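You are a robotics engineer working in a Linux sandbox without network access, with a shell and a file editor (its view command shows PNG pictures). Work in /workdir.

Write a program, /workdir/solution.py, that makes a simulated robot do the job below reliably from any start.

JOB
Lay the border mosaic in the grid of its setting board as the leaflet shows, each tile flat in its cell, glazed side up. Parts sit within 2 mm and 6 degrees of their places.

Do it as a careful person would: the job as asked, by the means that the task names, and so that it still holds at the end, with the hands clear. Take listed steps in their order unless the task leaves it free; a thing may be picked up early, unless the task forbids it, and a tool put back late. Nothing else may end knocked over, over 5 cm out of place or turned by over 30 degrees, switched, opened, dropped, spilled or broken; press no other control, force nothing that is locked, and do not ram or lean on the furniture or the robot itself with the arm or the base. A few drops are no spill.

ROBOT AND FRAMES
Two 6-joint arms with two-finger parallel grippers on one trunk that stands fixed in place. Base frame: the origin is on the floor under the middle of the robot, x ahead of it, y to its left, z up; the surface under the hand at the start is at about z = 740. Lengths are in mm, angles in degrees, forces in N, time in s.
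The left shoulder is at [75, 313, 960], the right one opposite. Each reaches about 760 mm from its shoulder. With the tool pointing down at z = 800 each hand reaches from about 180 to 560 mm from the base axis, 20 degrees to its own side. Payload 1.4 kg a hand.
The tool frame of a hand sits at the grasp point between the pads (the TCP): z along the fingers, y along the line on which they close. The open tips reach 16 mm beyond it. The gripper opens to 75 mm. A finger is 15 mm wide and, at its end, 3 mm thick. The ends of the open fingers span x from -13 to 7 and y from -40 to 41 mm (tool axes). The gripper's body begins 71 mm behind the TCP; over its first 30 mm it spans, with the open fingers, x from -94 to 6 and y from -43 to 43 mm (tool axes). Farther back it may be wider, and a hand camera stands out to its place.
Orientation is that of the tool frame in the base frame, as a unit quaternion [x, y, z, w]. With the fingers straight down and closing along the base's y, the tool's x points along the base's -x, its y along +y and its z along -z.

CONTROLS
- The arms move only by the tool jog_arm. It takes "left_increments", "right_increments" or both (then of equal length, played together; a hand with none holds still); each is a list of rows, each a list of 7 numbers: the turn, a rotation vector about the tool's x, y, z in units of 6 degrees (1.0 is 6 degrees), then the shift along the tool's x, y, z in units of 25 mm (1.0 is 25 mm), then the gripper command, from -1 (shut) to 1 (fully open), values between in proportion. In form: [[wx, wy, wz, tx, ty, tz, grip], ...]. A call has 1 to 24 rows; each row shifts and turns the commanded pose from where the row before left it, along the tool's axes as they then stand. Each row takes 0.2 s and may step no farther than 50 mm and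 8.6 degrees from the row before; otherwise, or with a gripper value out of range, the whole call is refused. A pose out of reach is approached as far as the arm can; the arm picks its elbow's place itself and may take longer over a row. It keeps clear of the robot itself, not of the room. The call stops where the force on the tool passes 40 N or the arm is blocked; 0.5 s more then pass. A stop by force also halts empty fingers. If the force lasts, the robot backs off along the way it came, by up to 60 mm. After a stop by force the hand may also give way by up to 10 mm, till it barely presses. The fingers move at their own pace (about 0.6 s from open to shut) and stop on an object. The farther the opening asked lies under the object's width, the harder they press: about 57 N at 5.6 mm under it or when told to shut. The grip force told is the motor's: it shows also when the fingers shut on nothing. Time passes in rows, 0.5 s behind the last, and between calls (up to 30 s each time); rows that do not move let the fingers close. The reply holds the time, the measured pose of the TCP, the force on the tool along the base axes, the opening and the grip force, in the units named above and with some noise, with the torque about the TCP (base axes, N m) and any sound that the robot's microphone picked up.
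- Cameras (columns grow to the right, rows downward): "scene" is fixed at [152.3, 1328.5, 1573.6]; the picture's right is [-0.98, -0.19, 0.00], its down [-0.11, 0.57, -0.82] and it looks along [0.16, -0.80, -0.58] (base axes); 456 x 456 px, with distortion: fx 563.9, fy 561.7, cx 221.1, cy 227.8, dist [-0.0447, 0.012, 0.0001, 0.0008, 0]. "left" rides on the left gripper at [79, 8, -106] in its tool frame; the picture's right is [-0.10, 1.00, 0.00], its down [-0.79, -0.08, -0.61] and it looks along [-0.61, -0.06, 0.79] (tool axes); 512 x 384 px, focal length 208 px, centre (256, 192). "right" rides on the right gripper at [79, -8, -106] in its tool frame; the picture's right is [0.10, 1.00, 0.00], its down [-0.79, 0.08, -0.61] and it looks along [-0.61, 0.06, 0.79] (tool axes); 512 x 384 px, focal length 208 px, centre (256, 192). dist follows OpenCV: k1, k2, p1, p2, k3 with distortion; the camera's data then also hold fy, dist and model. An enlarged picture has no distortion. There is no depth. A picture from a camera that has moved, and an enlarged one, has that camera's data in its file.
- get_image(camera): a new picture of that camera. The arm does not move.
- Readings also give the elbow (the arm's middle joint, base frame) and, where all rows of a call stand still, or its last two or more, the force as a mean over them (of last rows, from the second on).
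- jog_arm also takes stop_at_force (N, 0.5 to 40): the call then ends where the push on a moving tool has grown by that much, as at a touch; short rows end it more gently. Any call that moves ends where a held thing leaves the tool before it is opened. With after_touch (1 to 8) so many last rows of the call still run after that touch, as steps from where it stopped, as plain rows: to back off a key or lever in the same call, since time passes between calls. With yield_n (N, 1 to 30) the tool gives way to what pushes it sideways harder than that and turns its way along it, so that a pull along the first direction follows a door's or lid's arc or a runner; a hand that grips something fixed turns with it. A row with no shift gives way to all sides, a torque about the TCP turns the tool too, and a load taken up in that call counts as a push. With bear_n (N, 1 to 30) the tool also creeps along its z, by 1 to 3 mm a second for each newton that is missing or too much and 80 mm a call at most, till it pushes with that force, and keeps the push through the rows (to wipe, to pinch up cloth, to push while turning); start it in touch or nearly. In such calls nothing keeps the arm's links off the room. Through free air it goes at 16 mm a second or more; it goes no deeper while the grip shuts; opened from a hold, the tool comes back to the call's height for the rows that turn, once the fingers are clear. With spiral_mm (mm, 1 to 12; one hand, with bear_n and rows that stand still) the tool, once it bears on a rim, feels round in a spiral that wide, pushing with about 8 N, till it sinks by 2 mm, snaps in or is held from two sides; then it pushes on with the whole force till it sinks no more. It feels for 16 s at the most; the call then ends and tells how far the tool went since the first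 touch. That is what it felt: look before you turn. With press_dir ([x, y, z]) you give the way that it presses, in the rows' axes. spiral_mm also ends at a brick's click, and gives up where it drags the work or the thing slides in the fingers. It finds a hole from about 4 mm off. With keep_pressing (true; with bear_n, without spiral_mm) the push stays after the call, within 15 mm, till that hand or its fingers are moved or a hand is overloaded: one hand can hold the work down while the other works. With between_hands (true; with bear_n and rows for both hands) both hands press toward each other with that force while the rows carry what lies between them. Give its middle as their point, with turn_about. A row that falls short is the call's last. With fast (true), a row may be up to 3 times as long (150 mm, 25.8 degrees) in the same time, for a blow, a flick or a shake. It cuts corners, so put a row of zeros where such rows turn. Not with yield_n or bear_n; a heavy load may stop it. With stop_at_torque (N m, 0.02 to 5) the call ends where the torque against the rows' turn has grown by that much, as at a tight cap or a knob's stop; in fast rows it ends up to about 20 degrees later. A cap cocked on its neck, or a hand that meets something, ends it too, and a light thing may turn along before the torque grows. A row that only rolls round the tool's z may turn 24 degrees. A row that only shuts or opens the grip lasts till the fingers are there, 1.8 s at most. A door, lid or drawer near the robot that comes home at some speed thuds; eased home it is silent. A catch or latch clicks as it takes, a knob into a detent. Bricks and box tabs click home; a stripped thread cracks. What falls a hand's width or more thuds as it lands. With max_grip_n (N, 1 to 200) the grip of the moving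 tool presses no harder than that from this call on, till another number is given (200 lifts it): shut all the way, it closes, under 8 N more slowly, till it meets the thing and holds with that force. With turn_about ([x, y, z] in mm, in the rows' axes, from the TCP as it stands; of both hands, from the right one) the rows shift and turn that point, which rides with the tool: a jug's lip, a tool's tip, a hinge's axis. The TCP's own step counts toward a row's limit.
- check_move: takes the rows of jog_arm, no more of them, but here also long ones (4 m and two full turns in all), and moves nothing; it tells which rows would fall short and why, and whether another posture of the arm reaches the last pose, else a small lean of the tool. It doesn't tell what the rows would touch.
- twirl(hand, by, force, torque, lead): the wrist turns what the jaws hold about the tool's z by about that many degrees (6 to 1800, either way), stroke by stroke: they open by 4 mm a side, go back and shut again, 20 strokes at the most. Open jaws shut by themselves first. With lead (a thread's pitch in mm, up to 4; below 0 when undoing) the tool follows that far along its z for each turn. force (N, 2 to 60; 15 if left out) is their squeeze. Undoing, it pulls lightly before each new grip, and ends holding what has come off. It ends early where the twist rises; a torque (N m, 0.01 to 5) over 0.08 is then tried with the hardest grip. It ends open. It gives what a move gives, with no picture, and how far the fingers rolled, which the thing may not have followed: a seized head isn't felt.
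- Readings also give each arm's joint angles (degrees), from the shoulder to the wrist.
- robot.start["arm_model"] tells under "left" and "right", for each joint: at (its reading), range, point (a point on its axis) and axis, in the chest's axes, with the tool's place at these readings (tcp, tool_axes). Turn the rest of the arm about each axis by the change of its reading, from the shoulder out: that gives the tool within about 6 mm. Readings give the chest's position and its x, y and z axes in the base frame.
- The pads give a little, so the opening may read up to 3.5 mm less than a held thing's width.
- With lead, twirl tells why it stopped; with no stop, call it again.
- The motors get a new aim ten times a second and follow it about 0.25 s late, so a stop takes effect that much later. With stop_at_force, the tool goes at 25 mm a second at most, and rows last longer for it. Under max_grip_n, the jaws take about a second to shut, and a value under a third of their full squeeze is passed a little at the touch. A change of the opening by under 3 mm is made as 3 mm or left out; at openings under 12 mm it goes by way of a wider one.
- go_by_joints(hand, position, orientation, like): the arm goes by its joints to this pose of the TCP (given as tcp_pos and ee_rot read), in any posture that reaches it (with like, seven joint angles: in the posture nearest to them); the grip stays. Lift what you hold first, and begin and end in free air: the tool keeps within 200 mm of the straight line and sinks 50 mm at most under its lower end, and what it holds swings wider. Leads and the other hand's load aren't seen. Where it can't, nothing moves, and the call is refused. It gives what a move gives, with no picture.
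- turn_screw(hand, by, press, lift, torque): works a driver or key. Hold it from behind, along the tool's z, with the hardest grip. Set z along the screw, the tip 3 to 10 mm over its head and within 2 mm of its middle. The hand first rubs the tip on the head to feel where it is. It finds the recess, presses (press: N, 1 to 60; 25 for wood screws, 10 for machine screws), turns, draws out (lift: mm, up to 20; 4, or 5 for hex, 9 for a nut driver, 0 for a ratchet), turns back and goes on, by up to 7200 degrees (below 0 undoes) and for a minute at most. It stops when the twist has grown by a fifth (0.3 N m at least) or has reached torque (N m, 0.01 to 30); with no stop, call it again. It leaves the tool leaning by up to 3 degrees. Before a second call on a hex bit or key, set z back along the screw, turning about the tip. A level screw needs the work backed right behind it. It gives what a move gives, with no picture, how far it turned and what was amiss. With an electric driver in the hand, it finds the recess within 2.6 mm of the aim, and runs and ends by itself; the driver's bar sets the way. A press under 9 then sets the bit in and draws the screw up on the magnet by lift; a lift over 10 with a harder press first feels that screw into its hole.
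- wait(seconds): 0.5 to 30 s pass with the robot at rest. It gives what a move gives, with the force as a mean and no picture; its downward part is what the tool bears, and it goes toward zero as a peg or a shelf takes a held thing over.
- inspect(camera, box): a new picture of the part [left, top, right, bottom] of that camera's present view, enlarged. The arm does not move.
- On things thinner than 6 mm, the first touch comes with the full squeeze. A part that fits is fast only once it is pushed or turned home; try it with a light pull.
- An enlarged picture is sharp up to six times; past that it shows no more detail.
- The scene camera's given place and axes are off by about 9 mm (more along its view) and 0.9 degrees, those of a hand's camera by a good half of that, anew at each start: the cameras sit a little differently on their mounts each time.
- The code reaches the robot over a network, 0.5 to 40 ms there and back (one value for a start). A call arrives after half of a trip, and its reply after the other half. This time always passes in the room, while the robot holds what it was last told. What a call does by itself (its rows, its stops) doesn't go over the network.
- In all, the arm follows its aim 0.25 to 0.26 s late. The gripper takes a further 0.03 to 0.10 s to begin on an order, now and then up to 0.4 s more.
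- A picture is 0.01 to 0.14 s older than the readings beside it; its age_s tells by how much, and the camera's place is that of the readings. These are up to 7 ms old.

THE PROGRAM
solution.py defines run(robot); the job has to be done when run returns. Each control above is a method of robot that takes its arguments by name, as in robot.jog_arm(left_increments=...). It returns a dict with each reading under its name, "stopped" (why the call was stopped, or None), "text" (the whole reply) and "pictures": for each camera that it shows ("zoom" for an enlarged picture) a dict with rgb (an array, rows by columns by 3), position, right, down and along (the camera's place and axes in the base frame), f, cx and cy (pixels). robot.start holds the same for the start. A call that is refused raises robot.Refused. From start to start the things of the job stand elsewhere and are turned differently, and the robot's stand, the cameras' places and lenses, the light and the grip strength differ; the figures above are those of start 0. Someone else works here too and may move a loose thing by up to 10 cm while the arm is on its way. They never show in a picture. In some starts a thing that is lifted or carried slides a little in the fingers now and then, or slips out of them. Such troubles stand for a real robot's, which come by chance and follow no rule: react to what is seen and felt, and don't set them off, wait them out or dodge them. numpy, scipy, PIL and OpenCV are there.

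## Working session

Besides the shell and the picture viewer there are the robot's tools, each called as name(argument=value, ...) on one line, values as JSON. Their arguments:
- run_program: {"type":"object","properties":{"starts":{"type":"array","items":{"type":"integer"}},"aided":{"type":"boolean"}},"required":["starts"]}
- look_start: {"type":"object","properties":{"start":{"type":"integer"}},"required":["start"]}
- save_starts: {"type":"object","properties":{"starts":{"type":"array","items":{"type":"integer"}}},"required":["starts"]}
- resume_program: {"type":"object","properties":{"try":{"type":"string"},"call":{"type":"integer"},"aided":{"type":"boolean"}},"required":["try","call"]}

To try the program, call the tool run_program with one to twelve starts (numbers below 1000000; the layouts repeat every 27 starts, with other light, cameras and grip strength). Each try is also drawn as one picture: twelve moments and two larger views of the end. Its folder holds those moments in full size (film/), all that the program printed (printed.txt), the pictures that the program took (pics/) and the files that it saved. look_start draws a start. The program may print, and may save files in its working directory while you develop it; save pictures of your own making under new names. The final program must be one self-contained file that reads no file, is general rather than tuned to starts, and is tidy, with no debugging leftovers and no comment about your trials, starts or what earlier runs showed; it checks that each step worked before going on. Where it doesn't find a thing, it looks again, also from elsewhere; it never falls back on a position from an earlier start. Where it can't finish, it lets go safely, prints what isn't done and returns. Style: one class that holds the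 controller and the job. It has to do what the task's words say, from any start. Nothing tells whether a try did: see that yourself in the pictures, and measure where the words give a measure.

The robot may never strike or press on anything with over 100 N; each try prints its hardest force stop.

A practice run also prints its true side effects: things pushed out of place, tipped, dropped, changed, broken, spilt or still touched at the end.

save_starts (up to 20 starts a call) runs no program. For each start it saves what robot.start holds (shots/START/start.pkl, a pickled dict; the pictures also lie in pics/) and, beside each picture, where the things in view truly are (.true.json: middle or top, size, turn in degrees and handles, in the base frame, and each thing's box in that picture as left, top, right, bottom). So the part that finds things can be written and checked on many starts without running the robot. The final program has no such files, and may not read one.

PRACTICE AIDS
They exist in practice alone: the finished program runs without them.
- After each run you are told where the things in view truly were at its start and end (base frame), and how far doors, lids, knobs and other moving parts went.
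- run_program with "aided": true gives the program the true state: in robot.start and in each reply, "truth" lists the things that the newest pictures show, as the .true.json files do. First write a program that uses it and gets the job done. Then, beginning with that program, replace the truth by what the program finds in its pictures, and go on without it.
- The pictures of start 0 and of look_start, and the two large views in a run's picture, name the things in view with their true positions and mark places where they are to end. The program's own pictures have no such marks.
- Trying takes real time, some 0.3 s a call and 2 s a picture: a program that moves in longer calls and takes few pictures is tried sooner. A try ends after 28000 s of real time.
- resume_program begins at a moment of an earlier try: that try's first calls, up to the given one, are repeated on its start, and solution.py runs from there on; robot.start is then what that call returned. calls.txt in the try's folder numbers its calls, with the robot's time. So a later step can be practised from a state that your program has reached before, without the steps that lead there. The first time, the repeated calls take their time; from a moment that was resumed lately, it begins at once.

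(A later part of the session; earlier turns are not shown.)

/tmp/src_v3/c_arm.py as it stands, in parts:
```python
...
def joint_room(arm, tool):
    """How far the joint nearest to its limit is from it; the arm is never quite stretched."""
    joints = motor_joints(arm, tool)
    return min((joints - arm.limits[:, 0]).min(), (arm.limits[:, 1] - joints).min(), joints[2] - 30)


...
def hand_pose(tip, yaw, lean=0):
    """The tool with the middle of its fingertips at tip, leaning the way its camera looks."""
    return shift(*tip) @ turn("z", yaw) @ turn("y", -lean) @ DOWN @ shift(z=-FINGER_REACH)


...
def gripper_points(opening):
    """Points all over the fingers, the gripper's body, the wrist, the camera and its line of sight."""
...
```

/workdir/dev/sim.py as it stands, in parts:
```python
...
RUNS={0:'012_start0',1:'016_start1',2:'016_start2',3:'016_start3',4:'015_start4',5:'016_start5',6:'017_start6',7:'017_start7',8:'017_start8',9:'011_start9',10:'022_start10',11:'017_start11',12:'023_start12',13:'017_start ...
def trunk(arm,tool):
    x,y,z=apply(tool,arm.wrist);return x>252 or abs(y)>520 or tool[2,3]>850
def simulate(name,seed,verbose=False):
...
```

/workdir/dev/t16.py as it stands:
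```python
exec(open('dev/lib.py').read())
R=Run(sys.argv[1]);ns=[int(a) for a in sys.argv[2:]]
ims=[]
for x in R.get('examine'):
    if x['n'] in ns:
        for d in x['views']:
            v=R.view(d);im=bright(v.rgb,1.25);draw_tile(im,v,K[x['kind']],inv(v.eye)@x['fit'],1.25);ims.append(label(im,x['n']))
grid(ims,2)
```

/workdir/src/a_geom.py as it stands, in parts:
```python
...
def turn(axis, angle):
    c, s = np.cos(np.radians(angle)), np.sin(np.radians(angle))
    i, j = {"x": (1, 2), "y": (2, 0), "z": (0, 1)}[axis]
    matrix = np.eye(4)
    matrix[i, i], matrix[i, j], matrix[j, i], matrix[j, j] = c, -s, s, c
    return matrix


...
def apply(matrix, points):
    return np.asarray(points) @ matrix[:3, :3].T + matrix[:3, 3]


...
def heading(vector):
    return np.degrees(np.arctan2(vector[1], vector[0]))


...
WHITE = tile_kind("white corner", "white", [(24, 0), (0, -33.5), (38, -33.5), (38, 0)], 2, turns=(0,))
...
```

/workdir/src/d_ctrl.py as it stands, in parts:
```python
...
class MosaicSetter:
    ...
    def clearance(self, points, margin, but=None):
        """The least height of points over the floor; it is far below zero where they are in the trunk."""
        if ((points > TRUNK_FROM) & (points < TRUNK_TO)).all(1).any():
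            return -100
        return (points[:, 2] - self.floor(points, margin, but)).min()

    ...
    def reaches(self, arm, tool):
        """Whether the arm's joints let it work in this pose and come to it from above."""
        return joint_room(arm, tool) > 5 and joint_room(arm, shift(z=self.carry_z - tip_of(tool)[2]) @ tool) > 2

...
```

```bash
cd /workdir; grep -a "^ 544\|^ 800\|^1353\|^1010" runs/022_start10/log.txt; python3 dev/t16.py 022_start10 544 800 1353
```

```text
 544  518.1 LAID white corner [ 0.04 -0.35 -0.94  0.27  0.76 -0.02] [-0.87 -0.72 -1.17 -1.02] 0.53
 800  755.7 LAID yellow corner [ 0.29  0.32 -0.36 -0.25  0.17  0.  ] [-0.28 -0.32 -0.45 -0.35] 0.55
1010  966.9 LAID narrow bar [ 0.21  0.41 -0.56  0.39 -0.92 -0.42] [-0.91 -0.65 -0.21 -0.46] 0.39
1353 1293.6 LAID pencil [ 0.34  0.02 -0.68  0.02  1.4   0.17] [ 1.   -2.37 -2.37  1.01] 0.44
```

View /workdir/pics/z.png

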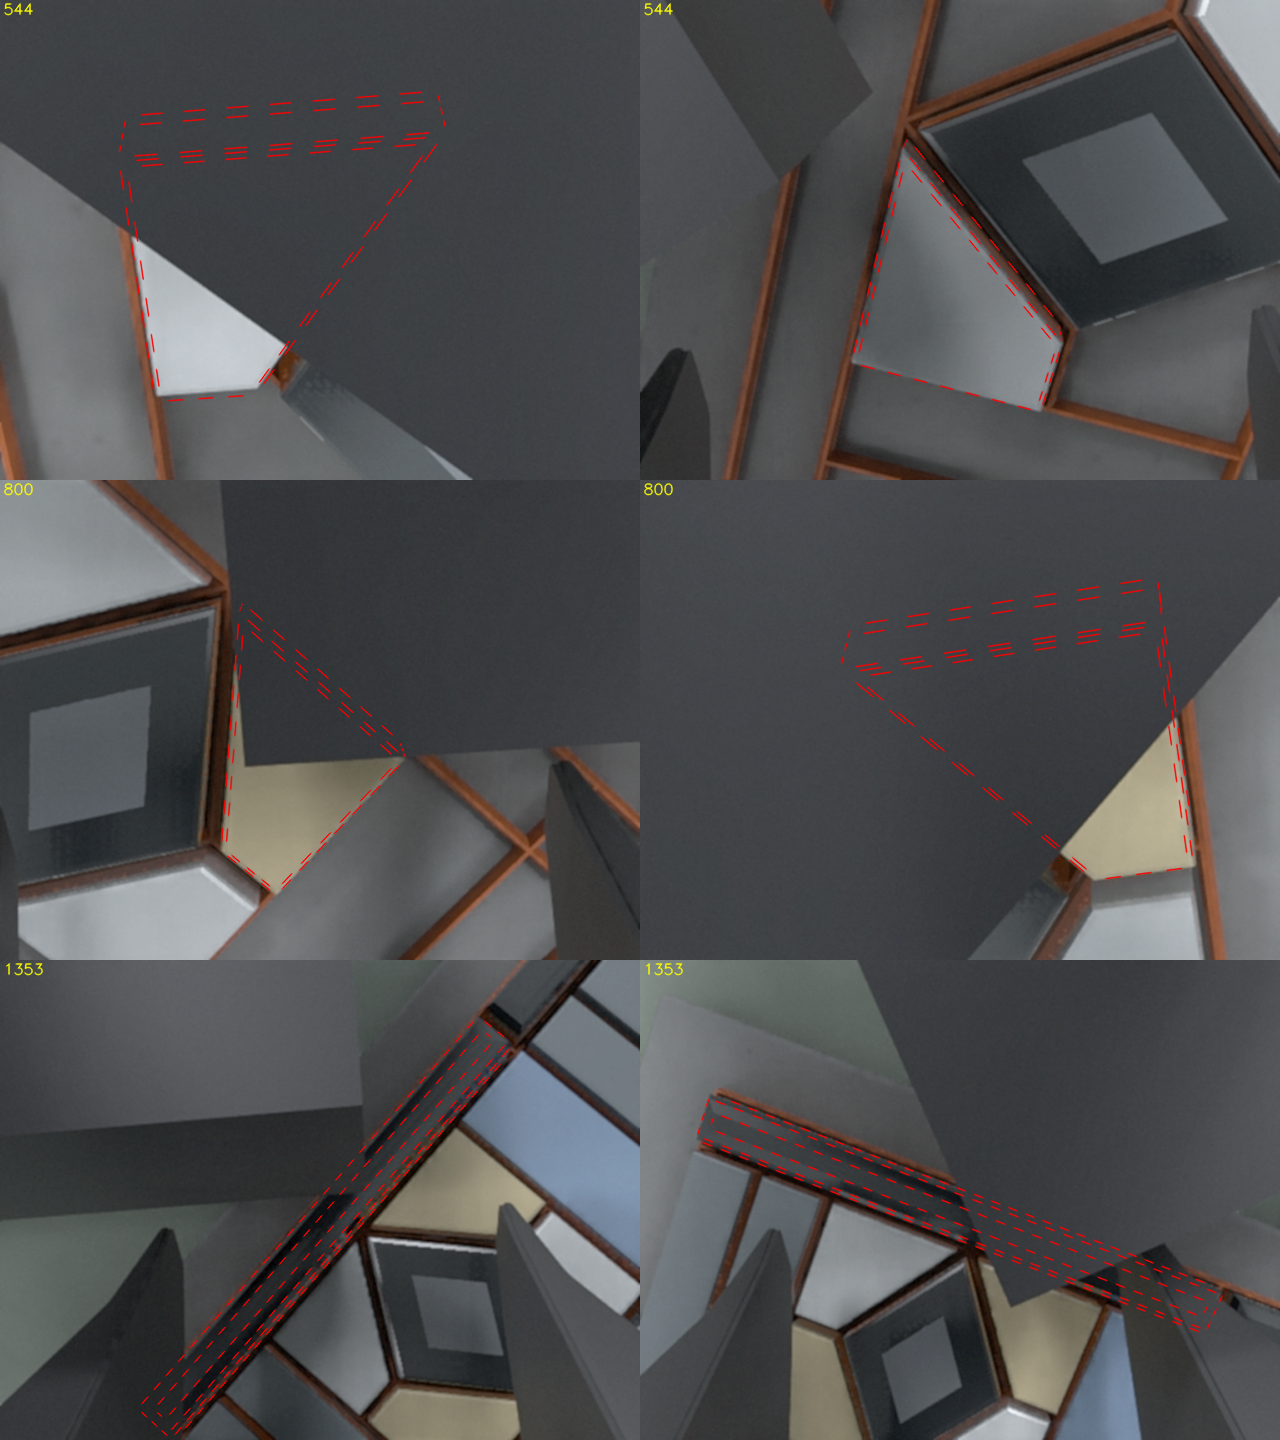

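```bash
cd /workdir; sed -n '/^ 187/,/^ 277/p' runs/023_start12/log.txt | grep -v hypo | cut -c1-330; sed -n '/^ 963/,/^ 976/p' runs/023_start12/log.txt | cut -c1-400; grep -c ok /tmp/sim1.txt;  grep BAD /tmp/sim1.txt
```

```text
 187  224.3 TILE lozenge [742.82 469.57 737.95 101.86] None
 187  224.3 DRAG left 45.00 [-144.89   38.82    0.  ]
 191  231.9    match [ 4.5 -1.5] 0.77 0.48
 195  235.2    match [ 0. -3.] 0.76 0.54
 198  240.7    touch [753.9  465.82 750.95] [-2.0, -0.3, 3.7]
 199  242.8    touch [757.16 466.77 749.88] [-3.5, -0.1, 6.8]
 200  245.0    touch [758.14 466.87 749.46] [-2.8, 0.1, 5.9]
 201  247.1    touch [758.42 467.28 749.06] [-3.0, 0.1, 7.6]
 203  253.8    rub to [626.41 499.31 736.8 ] [5.6, -1.5, 4.6]
 204  255.3    rub to [610.68 507.3  736.59] [4.8, -0.6, 5.6]
 206  261.4   ! jog_arm None angles: [-40.3, 13.8, 0.0, 96.3, 73.0, 91.3, -1.1] | right_elbow: [123.1, -353.9, 1216.0] | left joints allow a turn about the tool's z of: [120.0, -120.0] | chest position: [-0.1, 0.0, 960.1] | chest axes: [[1.0, 0.0, 0.0], [0.0, 1.0, 0.0], [0.0, 0.0, 1.0]]
 211  265.5 TROUBLE Trouble the lozenge isn't where it was
 216  269.9 SEARCH lozenge [602.43 503.9  737.95] lozenge [737.43 470.9  737.95 101.86] 0.67
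 220  275.6 FOUND lozenge [754.01 467.96 737.37] 101.85 1.69 0.84
 223  281.0 SEARCH lozenge [677.43 578.9  737.95] lozenge on its side [ 713.43  473.9   737.95 -121.01] 0.46
 227  286.5 FOUND lozenge [736.63 459.23 738.58] 102.56 2.48 0.89
 230  291.8 SEARCH lozenge [527.43 428.9  737.95] lozenge upside down [552.37 459.35 748.95 155.22] 0.32
 233  295.5 SEARCH lozenge [677.43 428.9  737.95] lozenge upside down [771.93 376.4  737.95  19.4 ] 0.45
 236  299.4 SEARCH lozenge [527.43 578.9  737.95] lozenge upside down [550.6  465.3  748.95 155.22] 0.34
 236  299.4 TROUBLE Trouble a lozenge has gone missing
 259  326.9 TILE lozenge [746.   469.   737.95 101.86] None
 259  326.9 DRAG left 50.00 [-144.89  -38.82    0.  ]
 263  334.4    match [1.5 1.5] 0.79 0.51
 266  339.9    touch [753.13 473.52 751.03] [-0.8, 0.1, 4.6]
 267  342.1    touch [756.58 474.13 750.28] [-3.1, -1.2, 5.9]
 268  344.2    touch [757.61 474.85 749.99] [1.5, 0.0, 6.1]
 269  346.4    touch [758.09 475.07 749.46] [-1.2, -0.2, 7.2]
 271  353.0    rub to [624.09 436.64 746.32] [2.9, 0.8, 6.1]
 272  354.6    rub to [610.44 435.46 746.34] [3.1, 0.8, 6.4]
 277  362.6 TILE lozenge [630.38 436.56 737.95 101.86] None
 963 1066.3 FERRY left 30 5.50 64.00 [ 345.55  204.89  750.87   19.22 -100.04 -127.18]
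 966 1071.8    locate [-1.65 -1.65 -0.36 -1.24 -0.16 -0.26] 0.72
 970 1075.5    gripped 63.00 of 64.00 [ 0.19 -0.2   1.45  0.26  0.04 -0.01]
 974 1085.0    touch [341.81 212.04 758.76] [-9.6, 3.0, 27.5]
 975 1085.8   ! jog_arm stopped in row 1 (left hand): the force on the tool passed its limit at 49 N (the readings are from after the stop); the commanded pose is now the measured one , 0.0, 0.0001], [0.0, 1.0, 0.0], [-0.0001, 0.0, 1.0]] | stops so far: 1, the hardest at 49 N | stopped in row 1 (left hand): the force on the tool passed its limit at 49 N (the readings are from after the stop); the 
 976 1087.8 TROUBLE Trouble the left hand was stopped: stopped in row 1 (left hand): the force on the tool passed its limit at 49 N (the readings are from after the stop); the commanded pose is now the measured one
28
015_start4 1 BAD [('pencil', [array([209.,  53.])])] F 7 D 0 lean>0 2 lean>20 0 cpu 21
011_start9 1 BAD [('white corner', [array([196.,  64.])])] F 5 D 1 lean>0 6 lean>20 0 cpu 19
017_start7 2 BAD [('white corner', [array([217.,  23.])])] F 7 D 2 lean>0 5 lean>20 0 cpu 17
023_start12 2 BAD [('white corner', [array([780., 472.])])] F 9 D 6 lean>0 6 lean>20 1 cpu 24
```

```bash
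cd /workdir; pkill -f dev/sim.py; cat > /tmp/q.py <<'EOF'
exec(open('/workdir/dev/sim.py').read().split("if __name__")[0])
m=simulate(RUNS[9],1,True)
t=[t for t in m.tiles if t.kind is WHITE][0];point=apply(t.pose,[0,0,11]);print(point)
for arm in m.arms:
  for yaw in (heading(point-arm.base),heading(point-arm.base)/2,0):
    for lean in (0,-20,-35,-45):
      for roll in (90,-90,0):
        tool=hand_pose(point,yaw,lean)@turn('z',roll)
        print(arm.side,round(yaw),lean,roll,round(joint_room(arm,tool)),m.reaches(arm,tool),round(m.clearance(apply(tool,gripper_points(0)),3,t)),trunk(arm,tool),apply(tool,arm.wrist).round())
EOF
python3 /tmp/q.py
```

```text
Traceback (most recent call last):
  File "/tmp/q.py", line 1, in <module>
    exec(open('/workdir/dev/sim.py').read().split("if __name__")[0])
    ~~~~^^^^^^^^^^^^^^^^^^^^^^^^^^^^^^^^^^^^^^^^^^^^^^^^^^^^^^^^^^^^
  File "<string>", line 1
    exec(open('/workdir/dev/t30.py').read().split("
                                                  ^
SyntaxError: unterminated string literal (detected at line 1)
```

```bash
cd /workdir; sed -i "1s/.*/__name__='x';exec(open('\/workdir\/dev\/sim.py').read())/" /tmp/q.py; python3 /tmp/q.py
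```

```text
011_start9 1 BAD [('white corner', [array([196.,  64.])])] F 5 D 1 lean>0 6 lean>20 0 cpu 19
L0/6 | L0/6 | Dl20 r-10 F L-10/4 | !a white corner is out of reach r0 F L0/4 | r30 F L0/4 | !a white corner is out of reach !a white corner is out of reach !a white corner is out of reach !a white corner is out of reach !a white corner is out of reach !a white corner is out of reach !a white corner is out of reach !a white corner is out of reach !a white corner is out of reach !a white corner is out of reach !a white corner is out of reach !a white corner is out of reach !a white corner is out of reach !a white corner is out of reach !a white corner is out of reach !a white corner is out of reach L0/6 | r0 F L-10/4 | r10 F L0/6 | L0/6 | L10/6 | L0/6 | L0/6 | L-10/6 | L20/6 | L0/6 | L10/6 |
[195.72  63.97 752.69]
left -60 0 90 38 True -100 False [158.  42. 935.]
left -60 0 -90 37 True -100 False [234.  86. 935.]
left -60 0 0 53 True -100 False [218.  26. 935.]
left -60 -20 90 36 True -100 False [189. -12. 924.]
left -60 -20 -90 34 True -100 True [265.  32. 924.]
left -60 -20 0 36 True 7 False [247. -26. 909.]
left -60 -35 90 20 True -100 False [210. -49. 902.]
left -60 -35 -90 20 True -100 True [286.  -5. 902.]
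left -60 -35 0 16 True 6 True [266. -58. 877.]
left -60 -45 90 7 False -100 False [222. -70. 882.]
left -60 -45 -90 7 False -100 True [298. -26. 882.]
left -60 -45 0 3 False 5 True [275. -75. 851.]
left -30 0 90 48 True -100 False [174.  26. 935.]
left -30 0 -90 6 True -100 False [218. 102. 935.]
left -30 0 0 52 True -100 False [234.  42. 935.]
left -30 -20 90 40 True -100 False [228.  -5. 924.]
left -30 -20 -90 11 True 8 True [272.  71. 924.]
left -30 -20 0 39 True 7 True [285.  12. 909.]
left -30 -35 90 22 True -100 True [264. -26. 902.]
left -30 -35 -90 15 True 8 True [308.  50. 902.]
left -30 -35 0 21 True -6 True [317.  -6. 877.]
left -30 -45 90 9 True 7 True [285. -39. 882.]
left -30 -45 -90 13 True 6 True [329.  37. 882.]
left -30 -45 0 8 True -28 True [334. -16. 851.]
left 0 0 90 52 True -100 False [196.  20. 935.]
left 0 0 -90 -27 False -100 False [196. 108. 935.]
left 0 0 0 48 True -100 False [240.  64. 935.]
left 0 -20 90 47 True 8 True [258.  20. 924.]
left 0 -20 -90 -15 False 8 True [258. 108. 924.]
left 0 -20 0 48 True 7 True [299.  64. 909.]
left 0 -35 90 33 True 8 True [300.  20. 902.]
left 0 -35 -90 -6 False 8 True [300. 108. 902.]
left 0 -35 0 34 True -6 True [336.  64. 877.]
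left 0 -45 90 22 True 7 True [325.  20. 882.]
left 0 -45 -90 0 False 7 True [325. 108. 882.]
left 0 -45 0 23 True -28 True [356.  64. 851.]
right 70 0 90 36 True -100 False [237.  49. 935.]
right 70 0 -90 33 True -100 False [154.  79. 935.]
right 70 0 0 40 True -100 False [211. 105. 935.]
right 70 -20 90 13 True -100 True [259. 107. 924.]
right 70 -20 -90 13 True -100 False [176. 138. 924.]
right 70 -20 0 3 False -100 False [232. 161. 909.]
right 70 -35 90 -26 False -100 True [273. 147. 902.]
right 70 -35 -90 -26 False -100 False [191. 177. 902.]
right 70 -35 0 -23 False 5 False [245. 196. 877.]
right 70 -45 90 -33 False -100 True [282. 169. 882.]
right 70 -45 -90 -33 False -100 False [199. 200. 882.]
right 70 -45 0 -30 False -17 False [252. 214. 850.]
right 35 0 90 0 False -100 False [221.  28. 935.]
right 35 0 -90 43 True -100 False [171. 100. 935.]
right 35 0 0 41 True -100 False [232.  89. 935.]
right 35 -20 90 6 True 8 True [272.  63. 924.]
right 35 -20 -90 14 True -100 False [222. 136. 924.]
right 35 -20 0 11 True 7 True [281. 123. 909.]
right 35 -35 90 -2 False 8 True [307.  87. 902.]
right 35 -35 -90 -22 False -100 True [257. 160. 902.]
right 35 -35 0 -21 False -6 True [311. 144. 877.]
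right 35 -45 90 -24 False 6 True [327. 101. 882.]
right 35 -45 -90 -29 False 7 True [277. 174. 882.]
right 35 -45 0 -27 False -28 True [327. 155. 850.]
right 0 0 90 -37 False -100 False [196.  20. 935.]
right 0 0 -90 40 True -100 False [196. 108. 935.]
right 0 0 0 44 True -100 False [240.  64. 935.]
right 0 -20 90 -27 False 8 True [258.  20. 924.]
right 0 -20 -90 26 True 8 True [258. 108. 924.]
right 0 -20 0 29 True 7 True [299.  64. 909.]
right 0 -35 90 -18 False 8 True [300.  20. 902.]
right 0 -35 -90 11 True 8 True [300. 108. 902.]
right 0 -35 0 14 True -6 True [336.  64. 877.]
right 0 -45 90 -11 False 7 True [325.  20. 882.]
right 0 -45 -90 -4 False 7 True [325. 108. 882.]
right 0 -45 0 1 False -28 True [356.  64. 850.]
```

```bash
cd /workdir && wc -l src/*.py && cat src/a_geom.py && cat build.sh && cat dev/dbg.py
```

```text
   221 src/a_geom.py
   411 src/b_vision.py
   214 src/c_arm.py
  1040 src/d_ctrl.py
  1886 total
"""Lays the border mosaic into the grid of its setting board.

Lengths are in mm and angles in degrees. Poses are 4 x 4 matrices. The frame of a tile sits in the
middle of its underside; that of the board in the middle of its grid, with x along it and z up.
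"""
from contextlib import suppress
from itertools import groupby, product
from types import SimpleNamespace as Record

import cv2
import numpy as np
from numpy.linalg import inv, norm
from scipy.ndimage import gaussian_filter1d, map_coordinates, maximum_filter1d
from scipy.optimize import least_squares, linprog
from scipy.spatial.transform import Rotation


# ------------------------------------------------------------------------------------ geometry

def pose(rotation=np.eye(3), position=(0, 0, 0)):
    matrix = np.eye(4)
    matrix[:3, :3], matrix[:3, 3] = rotation, np.ravel(position)
    return matrix


def shift(x=0, y=0, z=0):
    return pose(position=(x, y, z))


def turn(axis, angle):
    c, s = np.cos(np.radians(angle)), np.sin(np.radians(angle))
    i, j = {"x": (1, 2), "y": (2, 0), "z": (0, 1)}[axis]
    matrix = np.eye(4)
    matrix[i, i], matrix[i, j], matrix[j, i], matrix[j, j] = c, -s, s, c
    return matrix


def to_vector(matrix):
    """A pose as its position and rotation vector."""
    return np.r_[matrix[:3, 3], Rotation.from_matrix(matrix[:3, :3]).as_rotvec(degrees=True)]


def from_vector(vector):
    return pose(cv2.Rodrigues(np.radians(vector[3:]))[0], vector[:3])


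def apply(matrix, points):
    return np.asarray(points) @ matrix[:3, :3].T + matrix[:3, 3]


def unit(vectors):
    return vectors / (norm(vectors, axis=-1, keepdims=True) + 1e-12)


def heading(vector):
    return np.degrees(np.arctan2(vector[1], vector[0]))


def slope(matrix):
    """The angle between a frame's z and the vertical."""
    return np.degrees(np.arccos(np.clip(matrix[2, 2], -1, 1)))


def level(matrix, z):
    """The frame laid flat at height z."""
    return shift(*matrix[:2, 3], z) @ turn("z", heading(matrix[:, 0]))


def at_height(points, z):
    return np.c_[points, np.full(len(points), z)]


def outward(outline):
    """The outward normals of the sides of a counter-clockwise outline."""
    along = unit(np.roll(outline, -1, 0) - outline)
    return np.c_[along[:, 1], -along[:, 0]]


def inset(outline, margin):
    after = outward(outline)
    before = np.roll(after, 1, 0)
    return outline - margin * (before + after) / (1 + (before * after).sum(1))[:, None]


def round_about(outline, count):
    """So many points on each side of an outline."""
    return np.linspace(outline, np.roll(outline, 1, 0), count, endpoint=False).reshape(-1, 2)


def prism(outline, bottom, top):
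    return np.r_[at_height(outline, bottom), at_height(outline, top)]


def rectangle(length, width):
    return np.array([[-1, -1], [1, -1], [1, 1], [-1, 1]]) * [length / 2, width / 2]


def project(view, points):
    """The pixels of points that are given in the camera's frame."""
    return view.centre + view.f * points[..., :2] / np.maximum(points[..., 2:], 1)


def backproject(view, eye, pixels, z):
    """Where the rays through these pixels meet the height z."""
    rays = at_height((np.reshape(pixels, (-1, 2)) - view.centre) / view.f, 1) @ eye[:3, :3].T
    return eye[:3, 3] + rays * ((z - eye[2, 3]) / np.minimum(rays[:, 2], -1e-3))[:, None]


def sample(channel, pixels):
    return map_coordinates(channel, [pixels[..., 1] - 0.5, pixels[..., 0] - 0.5], order=1, mode="nearest")


def in_picture(view, pixels, margin):
    return ((pixels > margin) & (pixels < np.array(view.rgb.shape[1::-1]) - margin)).all(-1)


# ------------------------------------------------------------------------------------ the mosaic

JOINT, RIB_WIDTH, RIB_CREST, RIB_HEIGHT, BOARD_THICKNESS = 3.0, 2.0, 0.7, 4.0, 22.0
GRID, BOARD = (282.0, 97.0), (322.0, 137.0)
BISCUIT, INLAY = 2.5, 0.5  # the height of a tile's unglazed foot, and the size of a lozenge's inlay
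SETTLING = 0.8  # the floor of the cells lies so far under the board's frame


def make_shape(name, colour, rings, outline, turns):
    """A tile as it lies on one of its faces: rings round its body, and the outline that it covers."""
    return Record(name=name, colour=colour, rings=rings, outline=outline, turns=turns, stripe=None,
                  height=rings[..., 2].max(), radius=norm(outline, axis=1).max(), foot=at_height(outline, 0),
                  rim=at_height(round_about(outline, 6), 0))


def turned_over(kind, side, angle):
    """A tile rolled over one of its sides by 90 or 180 degrees; from the pose tipped it falls a quarter turn back."""
    rings = apply(turn("x", -angle) @ turn("z", 90 - heading(outward(kind.outline)[side])), kind.rings)
    low, high = rings.min((0, 1)), rings.max((0, 1))
    if angle == 90:
        rings = rings - np.r_[(low + high)[:2] / 2, low[2]]
        shape = make_shape(kind.name + " on its side", kind.colour, rings, rectangle(*(high - low)[:2]), (0,))
        shape.stripe = np.linspace(*(rings[0] + rings[1])[np.argsort(rings[0, :, 2])[-2:]] / 2, 24)[2:-2]
    else:
        rings = rings - [0, 0, low[2]]
        shape = make_shape(kind.name + " upside down", "yellow", rings, rings[0, ::-1, :2], kind.turns)
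    roll = turn("x", heading([shape.height / 2, -shape.outline[:, 1].min()]) + 11)
    shape.upright, shape.tipped = kind, shift(z=-apply(roll, rings)[..., 2].min()) @ roll
    return shape


def tile_kind(name, colour, cell, side, height=11.0, bevel=0.8, turns=(0, 180)):
    """A kind of tile, from the middle lines of the ribs round its cell and a side on which it can stand."""
    cell = np.array(cell, float)
    outline = inset(cell, JOINT / 2)
    moments = cv2.moments(outline.astype(np.float32))
    middle = np.array([moments["m10"], moments["m01"]]) / moments["m00"]
    outline = outline - middle
    rings = np.array([at_height(inset(outline, margin), z) for margin, z in
                      ((0, 0), (0, BISCUIT), (0, height - bevel), (0.3 * bevel, height - 0.3 * bevel),
                       (bevel, height))])
    kind = make_shape(name, colour, rings, outline, turns)
    kind.cell, kind.middle, kind.upright = cell - middle, middle, kind
    kind.shapes = [kind, turned_over(kind, side, 90), turned_over(kind, side, 180)]
    return kind


LOZENGE = tile_kind("lozenge", "black", [(24, 0), (0, 33.5), (-24, 0), (0, -33.5)], 0)
WHITE = tile_kind("white corner", "white", [(24, 0), (0, -33.5), (38, -33.5), (38, 0)], 2, turns=(0,))
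YELLOW = tile_kind("yellow corner", "yellow", [(24, 0), (38, 0), (38, 33.5), (0, 33.5)], 1, turns=(0,))
WIDE = tile_kind("wide bar", "blue", rectangle(27, 67), 1)
NARROW = tile_kind("narrow bar", "grey", rectangle(19, 67), 1)
PENCIL = tile_kind("pencil", "black", rectangle(141, 15), 0, height=14.0, bevel=4.0)

# The leaflet's steps in their order: the kind of tile, and x, y and turn of each of its cells.
STEPS = [(LOZENGE, [(-76, 0, 0), (65, 0, 0)]),
         (WHITE, list(product((-76, 65), [0], (0, 180)))),
         (YELLOW, list(product((-76, 65), [0], (0, 180)))),
         (WIDE, [(-127.5, 0, 0), (13.5, 0, 0)]),
         (NARROW, [(-28.5, 0, 0), (-9.5, 0, 0), (112.5, 0, 0), (131.5, 0, 0)]),
         (PENCIL, list(product((-70.5, 70.5), (-41, 41), [0])))]
KINDS = [kind for kind, _ in STEPS]


def make_cells():
    return [Record(kind=kind, pose=shift(x, y) @ turn("z", angle) @ shift(*kind.middle), tile=None,
                   seated=False, rubs=0) for kind, places in STEPS for x, y, angle in places]


def nearest_turn(kind, place, tile):
    """Of the poses in which a tile covers the same place, the one nearest to the pose tile."""
    return min((place @ turn("z", angle) for angle in kind.turns),
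               key=lambda option: norm(to_vector(inv(tile) @ option)[3:]))


def perches(kind):
    """The poses, in its cell's frame, in which a tile lies with one of its sides on a rib."""
    for normal in outward(kind.outline):
        depths, facing = kind.outline @ normal, turn("z", heading(normal))
        tilt = turn("y", -np.degrees(np.arcsin(RIB_HEIGHT / np.ptp(depths))))
        yield facing @ shift(depths.min() + 2.5, 0, -SETTLING) @ tilt @ shift(-depths.min()) @ inv(facing)


def rib_samples():
    """Points on the middle lines of the ribs, away from crossings, and the ribs' directions."""
    points, directions = [], []
    for cell in make_cells():
        corners = apply(cell.pose, at_height(cell.kind.cell, RIB_HEIGHT / 4))
        for a, b in zip(corners, np.roll(corners, -1, 0)):
            for distance in np.arange(0, norm(b - a), 0.5):
                points.append(a + unit(b - a) * distance)
                directions.append(unit(b - a))
    points, directions = np.array(points), np.array(directions)
    free, kept = np.ones(len(points), bool), []
    for i in range(len(points)):
        if free[i]:
            distance = norm(points - points[i], axis=1)
            if (abs(directions[distance < 4] @ directions[i]) > 0.99).all():
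                kept.append(i)
                free &= distance > 2.4
    return points[kept], directions[kept]


RIB_POINTS, RIB_DIRECTIONS = rib_samples()

#!/bin/bash
cd /workdir; cat src/[a-y]_*.py dev/dbg.py "$@" > solution.py; python3 -m pyflakes solution.py 2>/dev/null; python3 -c "import solution"

import pickle, time, builtins
np.set_printoptions(precision=2,suppress=True,linewidth=200)
NOTES=[];TRUTH={}
class Spy:
    def __init__(s,r): s.r=r;s.start=r.start;s.Refused=r.Refused;s.n=0;s.t=0;s.last=None;s.truth=r.start.get('truth')
    def __getattr__(s,name):
        def f(**k):
            s.n+=1;r=getattr(s.r,name)(**k);s.t=r.get('time_s',s.t);s.last=r
            if r.get('truth'): s.truth=r['truth']
            if r.get('stopped') or 'short by' in r.get('text','') or 'sound' in r.get('text','').lower(): log('  !',name,r.get('stopped'),r['text'][-250:].replace('\n',' | '))
            NOTES.append(dict(tag='call',n=s.n,name=name,args=k,reply={a:b for a,b in r.items() if a!='pictures'}))
            return r
        return f
SPY=None;LINES=[]
def log(*a):
    LINES.append(f'{SPY.n:4d} {SPY.t:6.1f} '+' '.join(f'{x:.2f}' if isinstance(x,float) else str(x) for x in a))
def _pack(b):
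    if isinstance(b,Record) and hasattr(b,'rgb'): return dict(n=b.n,side=b.arm.side,f=b.f,centre=b.centre,read=b.read,width=b.width,errors=b.arm.errors.copy(),eye=b.eye)
    if isinstance(b,Record) and hasattr(b,'rings'): return b.name
    if isinstance(b,list): return [_pack(x) for x in b]
    return b
def note(tag,**k): NOTES.append(dict(tag=tag,n=SPY.n,**{a:_pack(b) for a,b in k.items()}))
_snap=MosaicSetter.snap
def snap(self,*a,**k):
    v=_snap(self,*a,**k);v.n=SPY.n;return v
MosaicSetter.snap=snap
def run(robot):
    global SPY
    SPY=Spy(robot);t=time.time();c=time.process_time()
    try: main(SPY)
    except Exception:
        import traceback;log(traceback.format_exc());print(traceback.format_exc()[-600:])
    finally:
        st={a:b for a,b in robot.start.items() if a!='pictures'};st['pictures']={a:{k:v for k,v in b.items() if k!='rgb'} for a,b in robot.start['pictures'].items()}
        pickle.dump(dict(start=st,notes=NOTES),open('notes.pkl','wb'));open('log.txt','w').write('\n'.join(LINES)+'\n')
        print('calls',SPY.n,'sim',SPY.t,'real',round(time.time()-t),'cpu',round(time.process_time()-c))
def STATE(m): return dict(board=m.board.copy(),map=m.map,relief=m.relief.astype(np.float16),cells=[c.tile for c in m.cells],tiles=[(t.kind.name,t.pose) for t in m.tiles],colours=[getattr(a,'table_colour',None) for a in m.arms])
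_advance=MosaicSetter.advance
def advance(self,kind):
    try: _advance(self,kind)
    except (Trouble,self.robot.Refused) as e:
        log('TROUBLE',type(e).__name__,e);raise
    finally: open('log.txt','w').write('\n'.join(LINES)+'\n')
MosaicSetter.advance=advance
def truth_near(p):
    if not SPY.truth: return None
    T=SPY.truth['things'] if isinstance(SPY.truth,dict) else SPY.truth
    t=min(T,key=lambda t:norm(np.array(t['centre'][:2])-p[:2]));return (t['name'],t['centre'],t['yaw'],t['tilt'],t['foot_top_z'])
_take_in=MosaicSetter.take_in
def take_in(self,tile,eye):
    log('   truth',truth_near(tile.pose[:3,3]));_take_in(self,tile,eye)
MosaicSetter.take_in=take_in
def full(robot):
    m=MosaicSetter(robot)
    try: m.run()
    finally:
        txt='\n'.join(LINES)
        print({k:txt.count(k) for k in ('TILE','FERRY','DRAG','RELEASE','SEAT','TROUBLE','slipped','SEARCH','DOUBT')})
def is_start(robot,x,y): return norm(np.array(robot.start['left_tcp_pos'][:2])-[x,y])<2
def quick(robot):
    m=MosaicSetter(robot);m.find_board()
    away = heading(m.board[:, 1] * np.sign(m.board[:2, 1] @ (m.board[:2, 3] - m.layer.base[:2])))
    m.map = shift(*m.board[:2, 3], m.table_z) @ turn("z", away) @ shift(*[-MAP_SIZE * MAP_STEP / 2] * 2)
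    m.learn_arm(m.layer,8);m.survey(lambda:False);return m
def with_drops(chance,seed,limit=1e9):
    rng=np.random.default_rng(seed);_travel=MosaicSetter.travel;last=[False]
    def travel(self,arm,goal,*a):
        if SPY.n>limit: raise SystemError('limit')
        if arm.load and not last[0] and arm.load.kind is arm.load.kind.upright and rng.random()<chance(arm.load.kind):
            steps=steps_through(arm,self.route(arm,goal),30,8.4);k=int(len(steps)*(1-rng.random()**2*.8))
            self.jog(arm,steps[:max(k-2,1)]);kind=arm.load.kind
            arm.opening=min(arm.width+8,75);SPY.jog_arm(**rows_for(arm,steps[max(k-2,1):k+1]));arm.opening=0
            r=SPY.jog_arm(**rows_for(arm,[np.eye(4)]));last[0]=True
            log('DROP',kind.name,tip_of(true_tool(arm,read_pose(r,arm.side))),'in board',apply(inv(self.board),tip_of(true_tool(arm,read_pose(r,arm.side)))))
            self.take_readings(arm,r)
        if arm.load: last[0]=False
        _travel(self,arm,goal,*a)
    MosaicSetter.travel=travel
```

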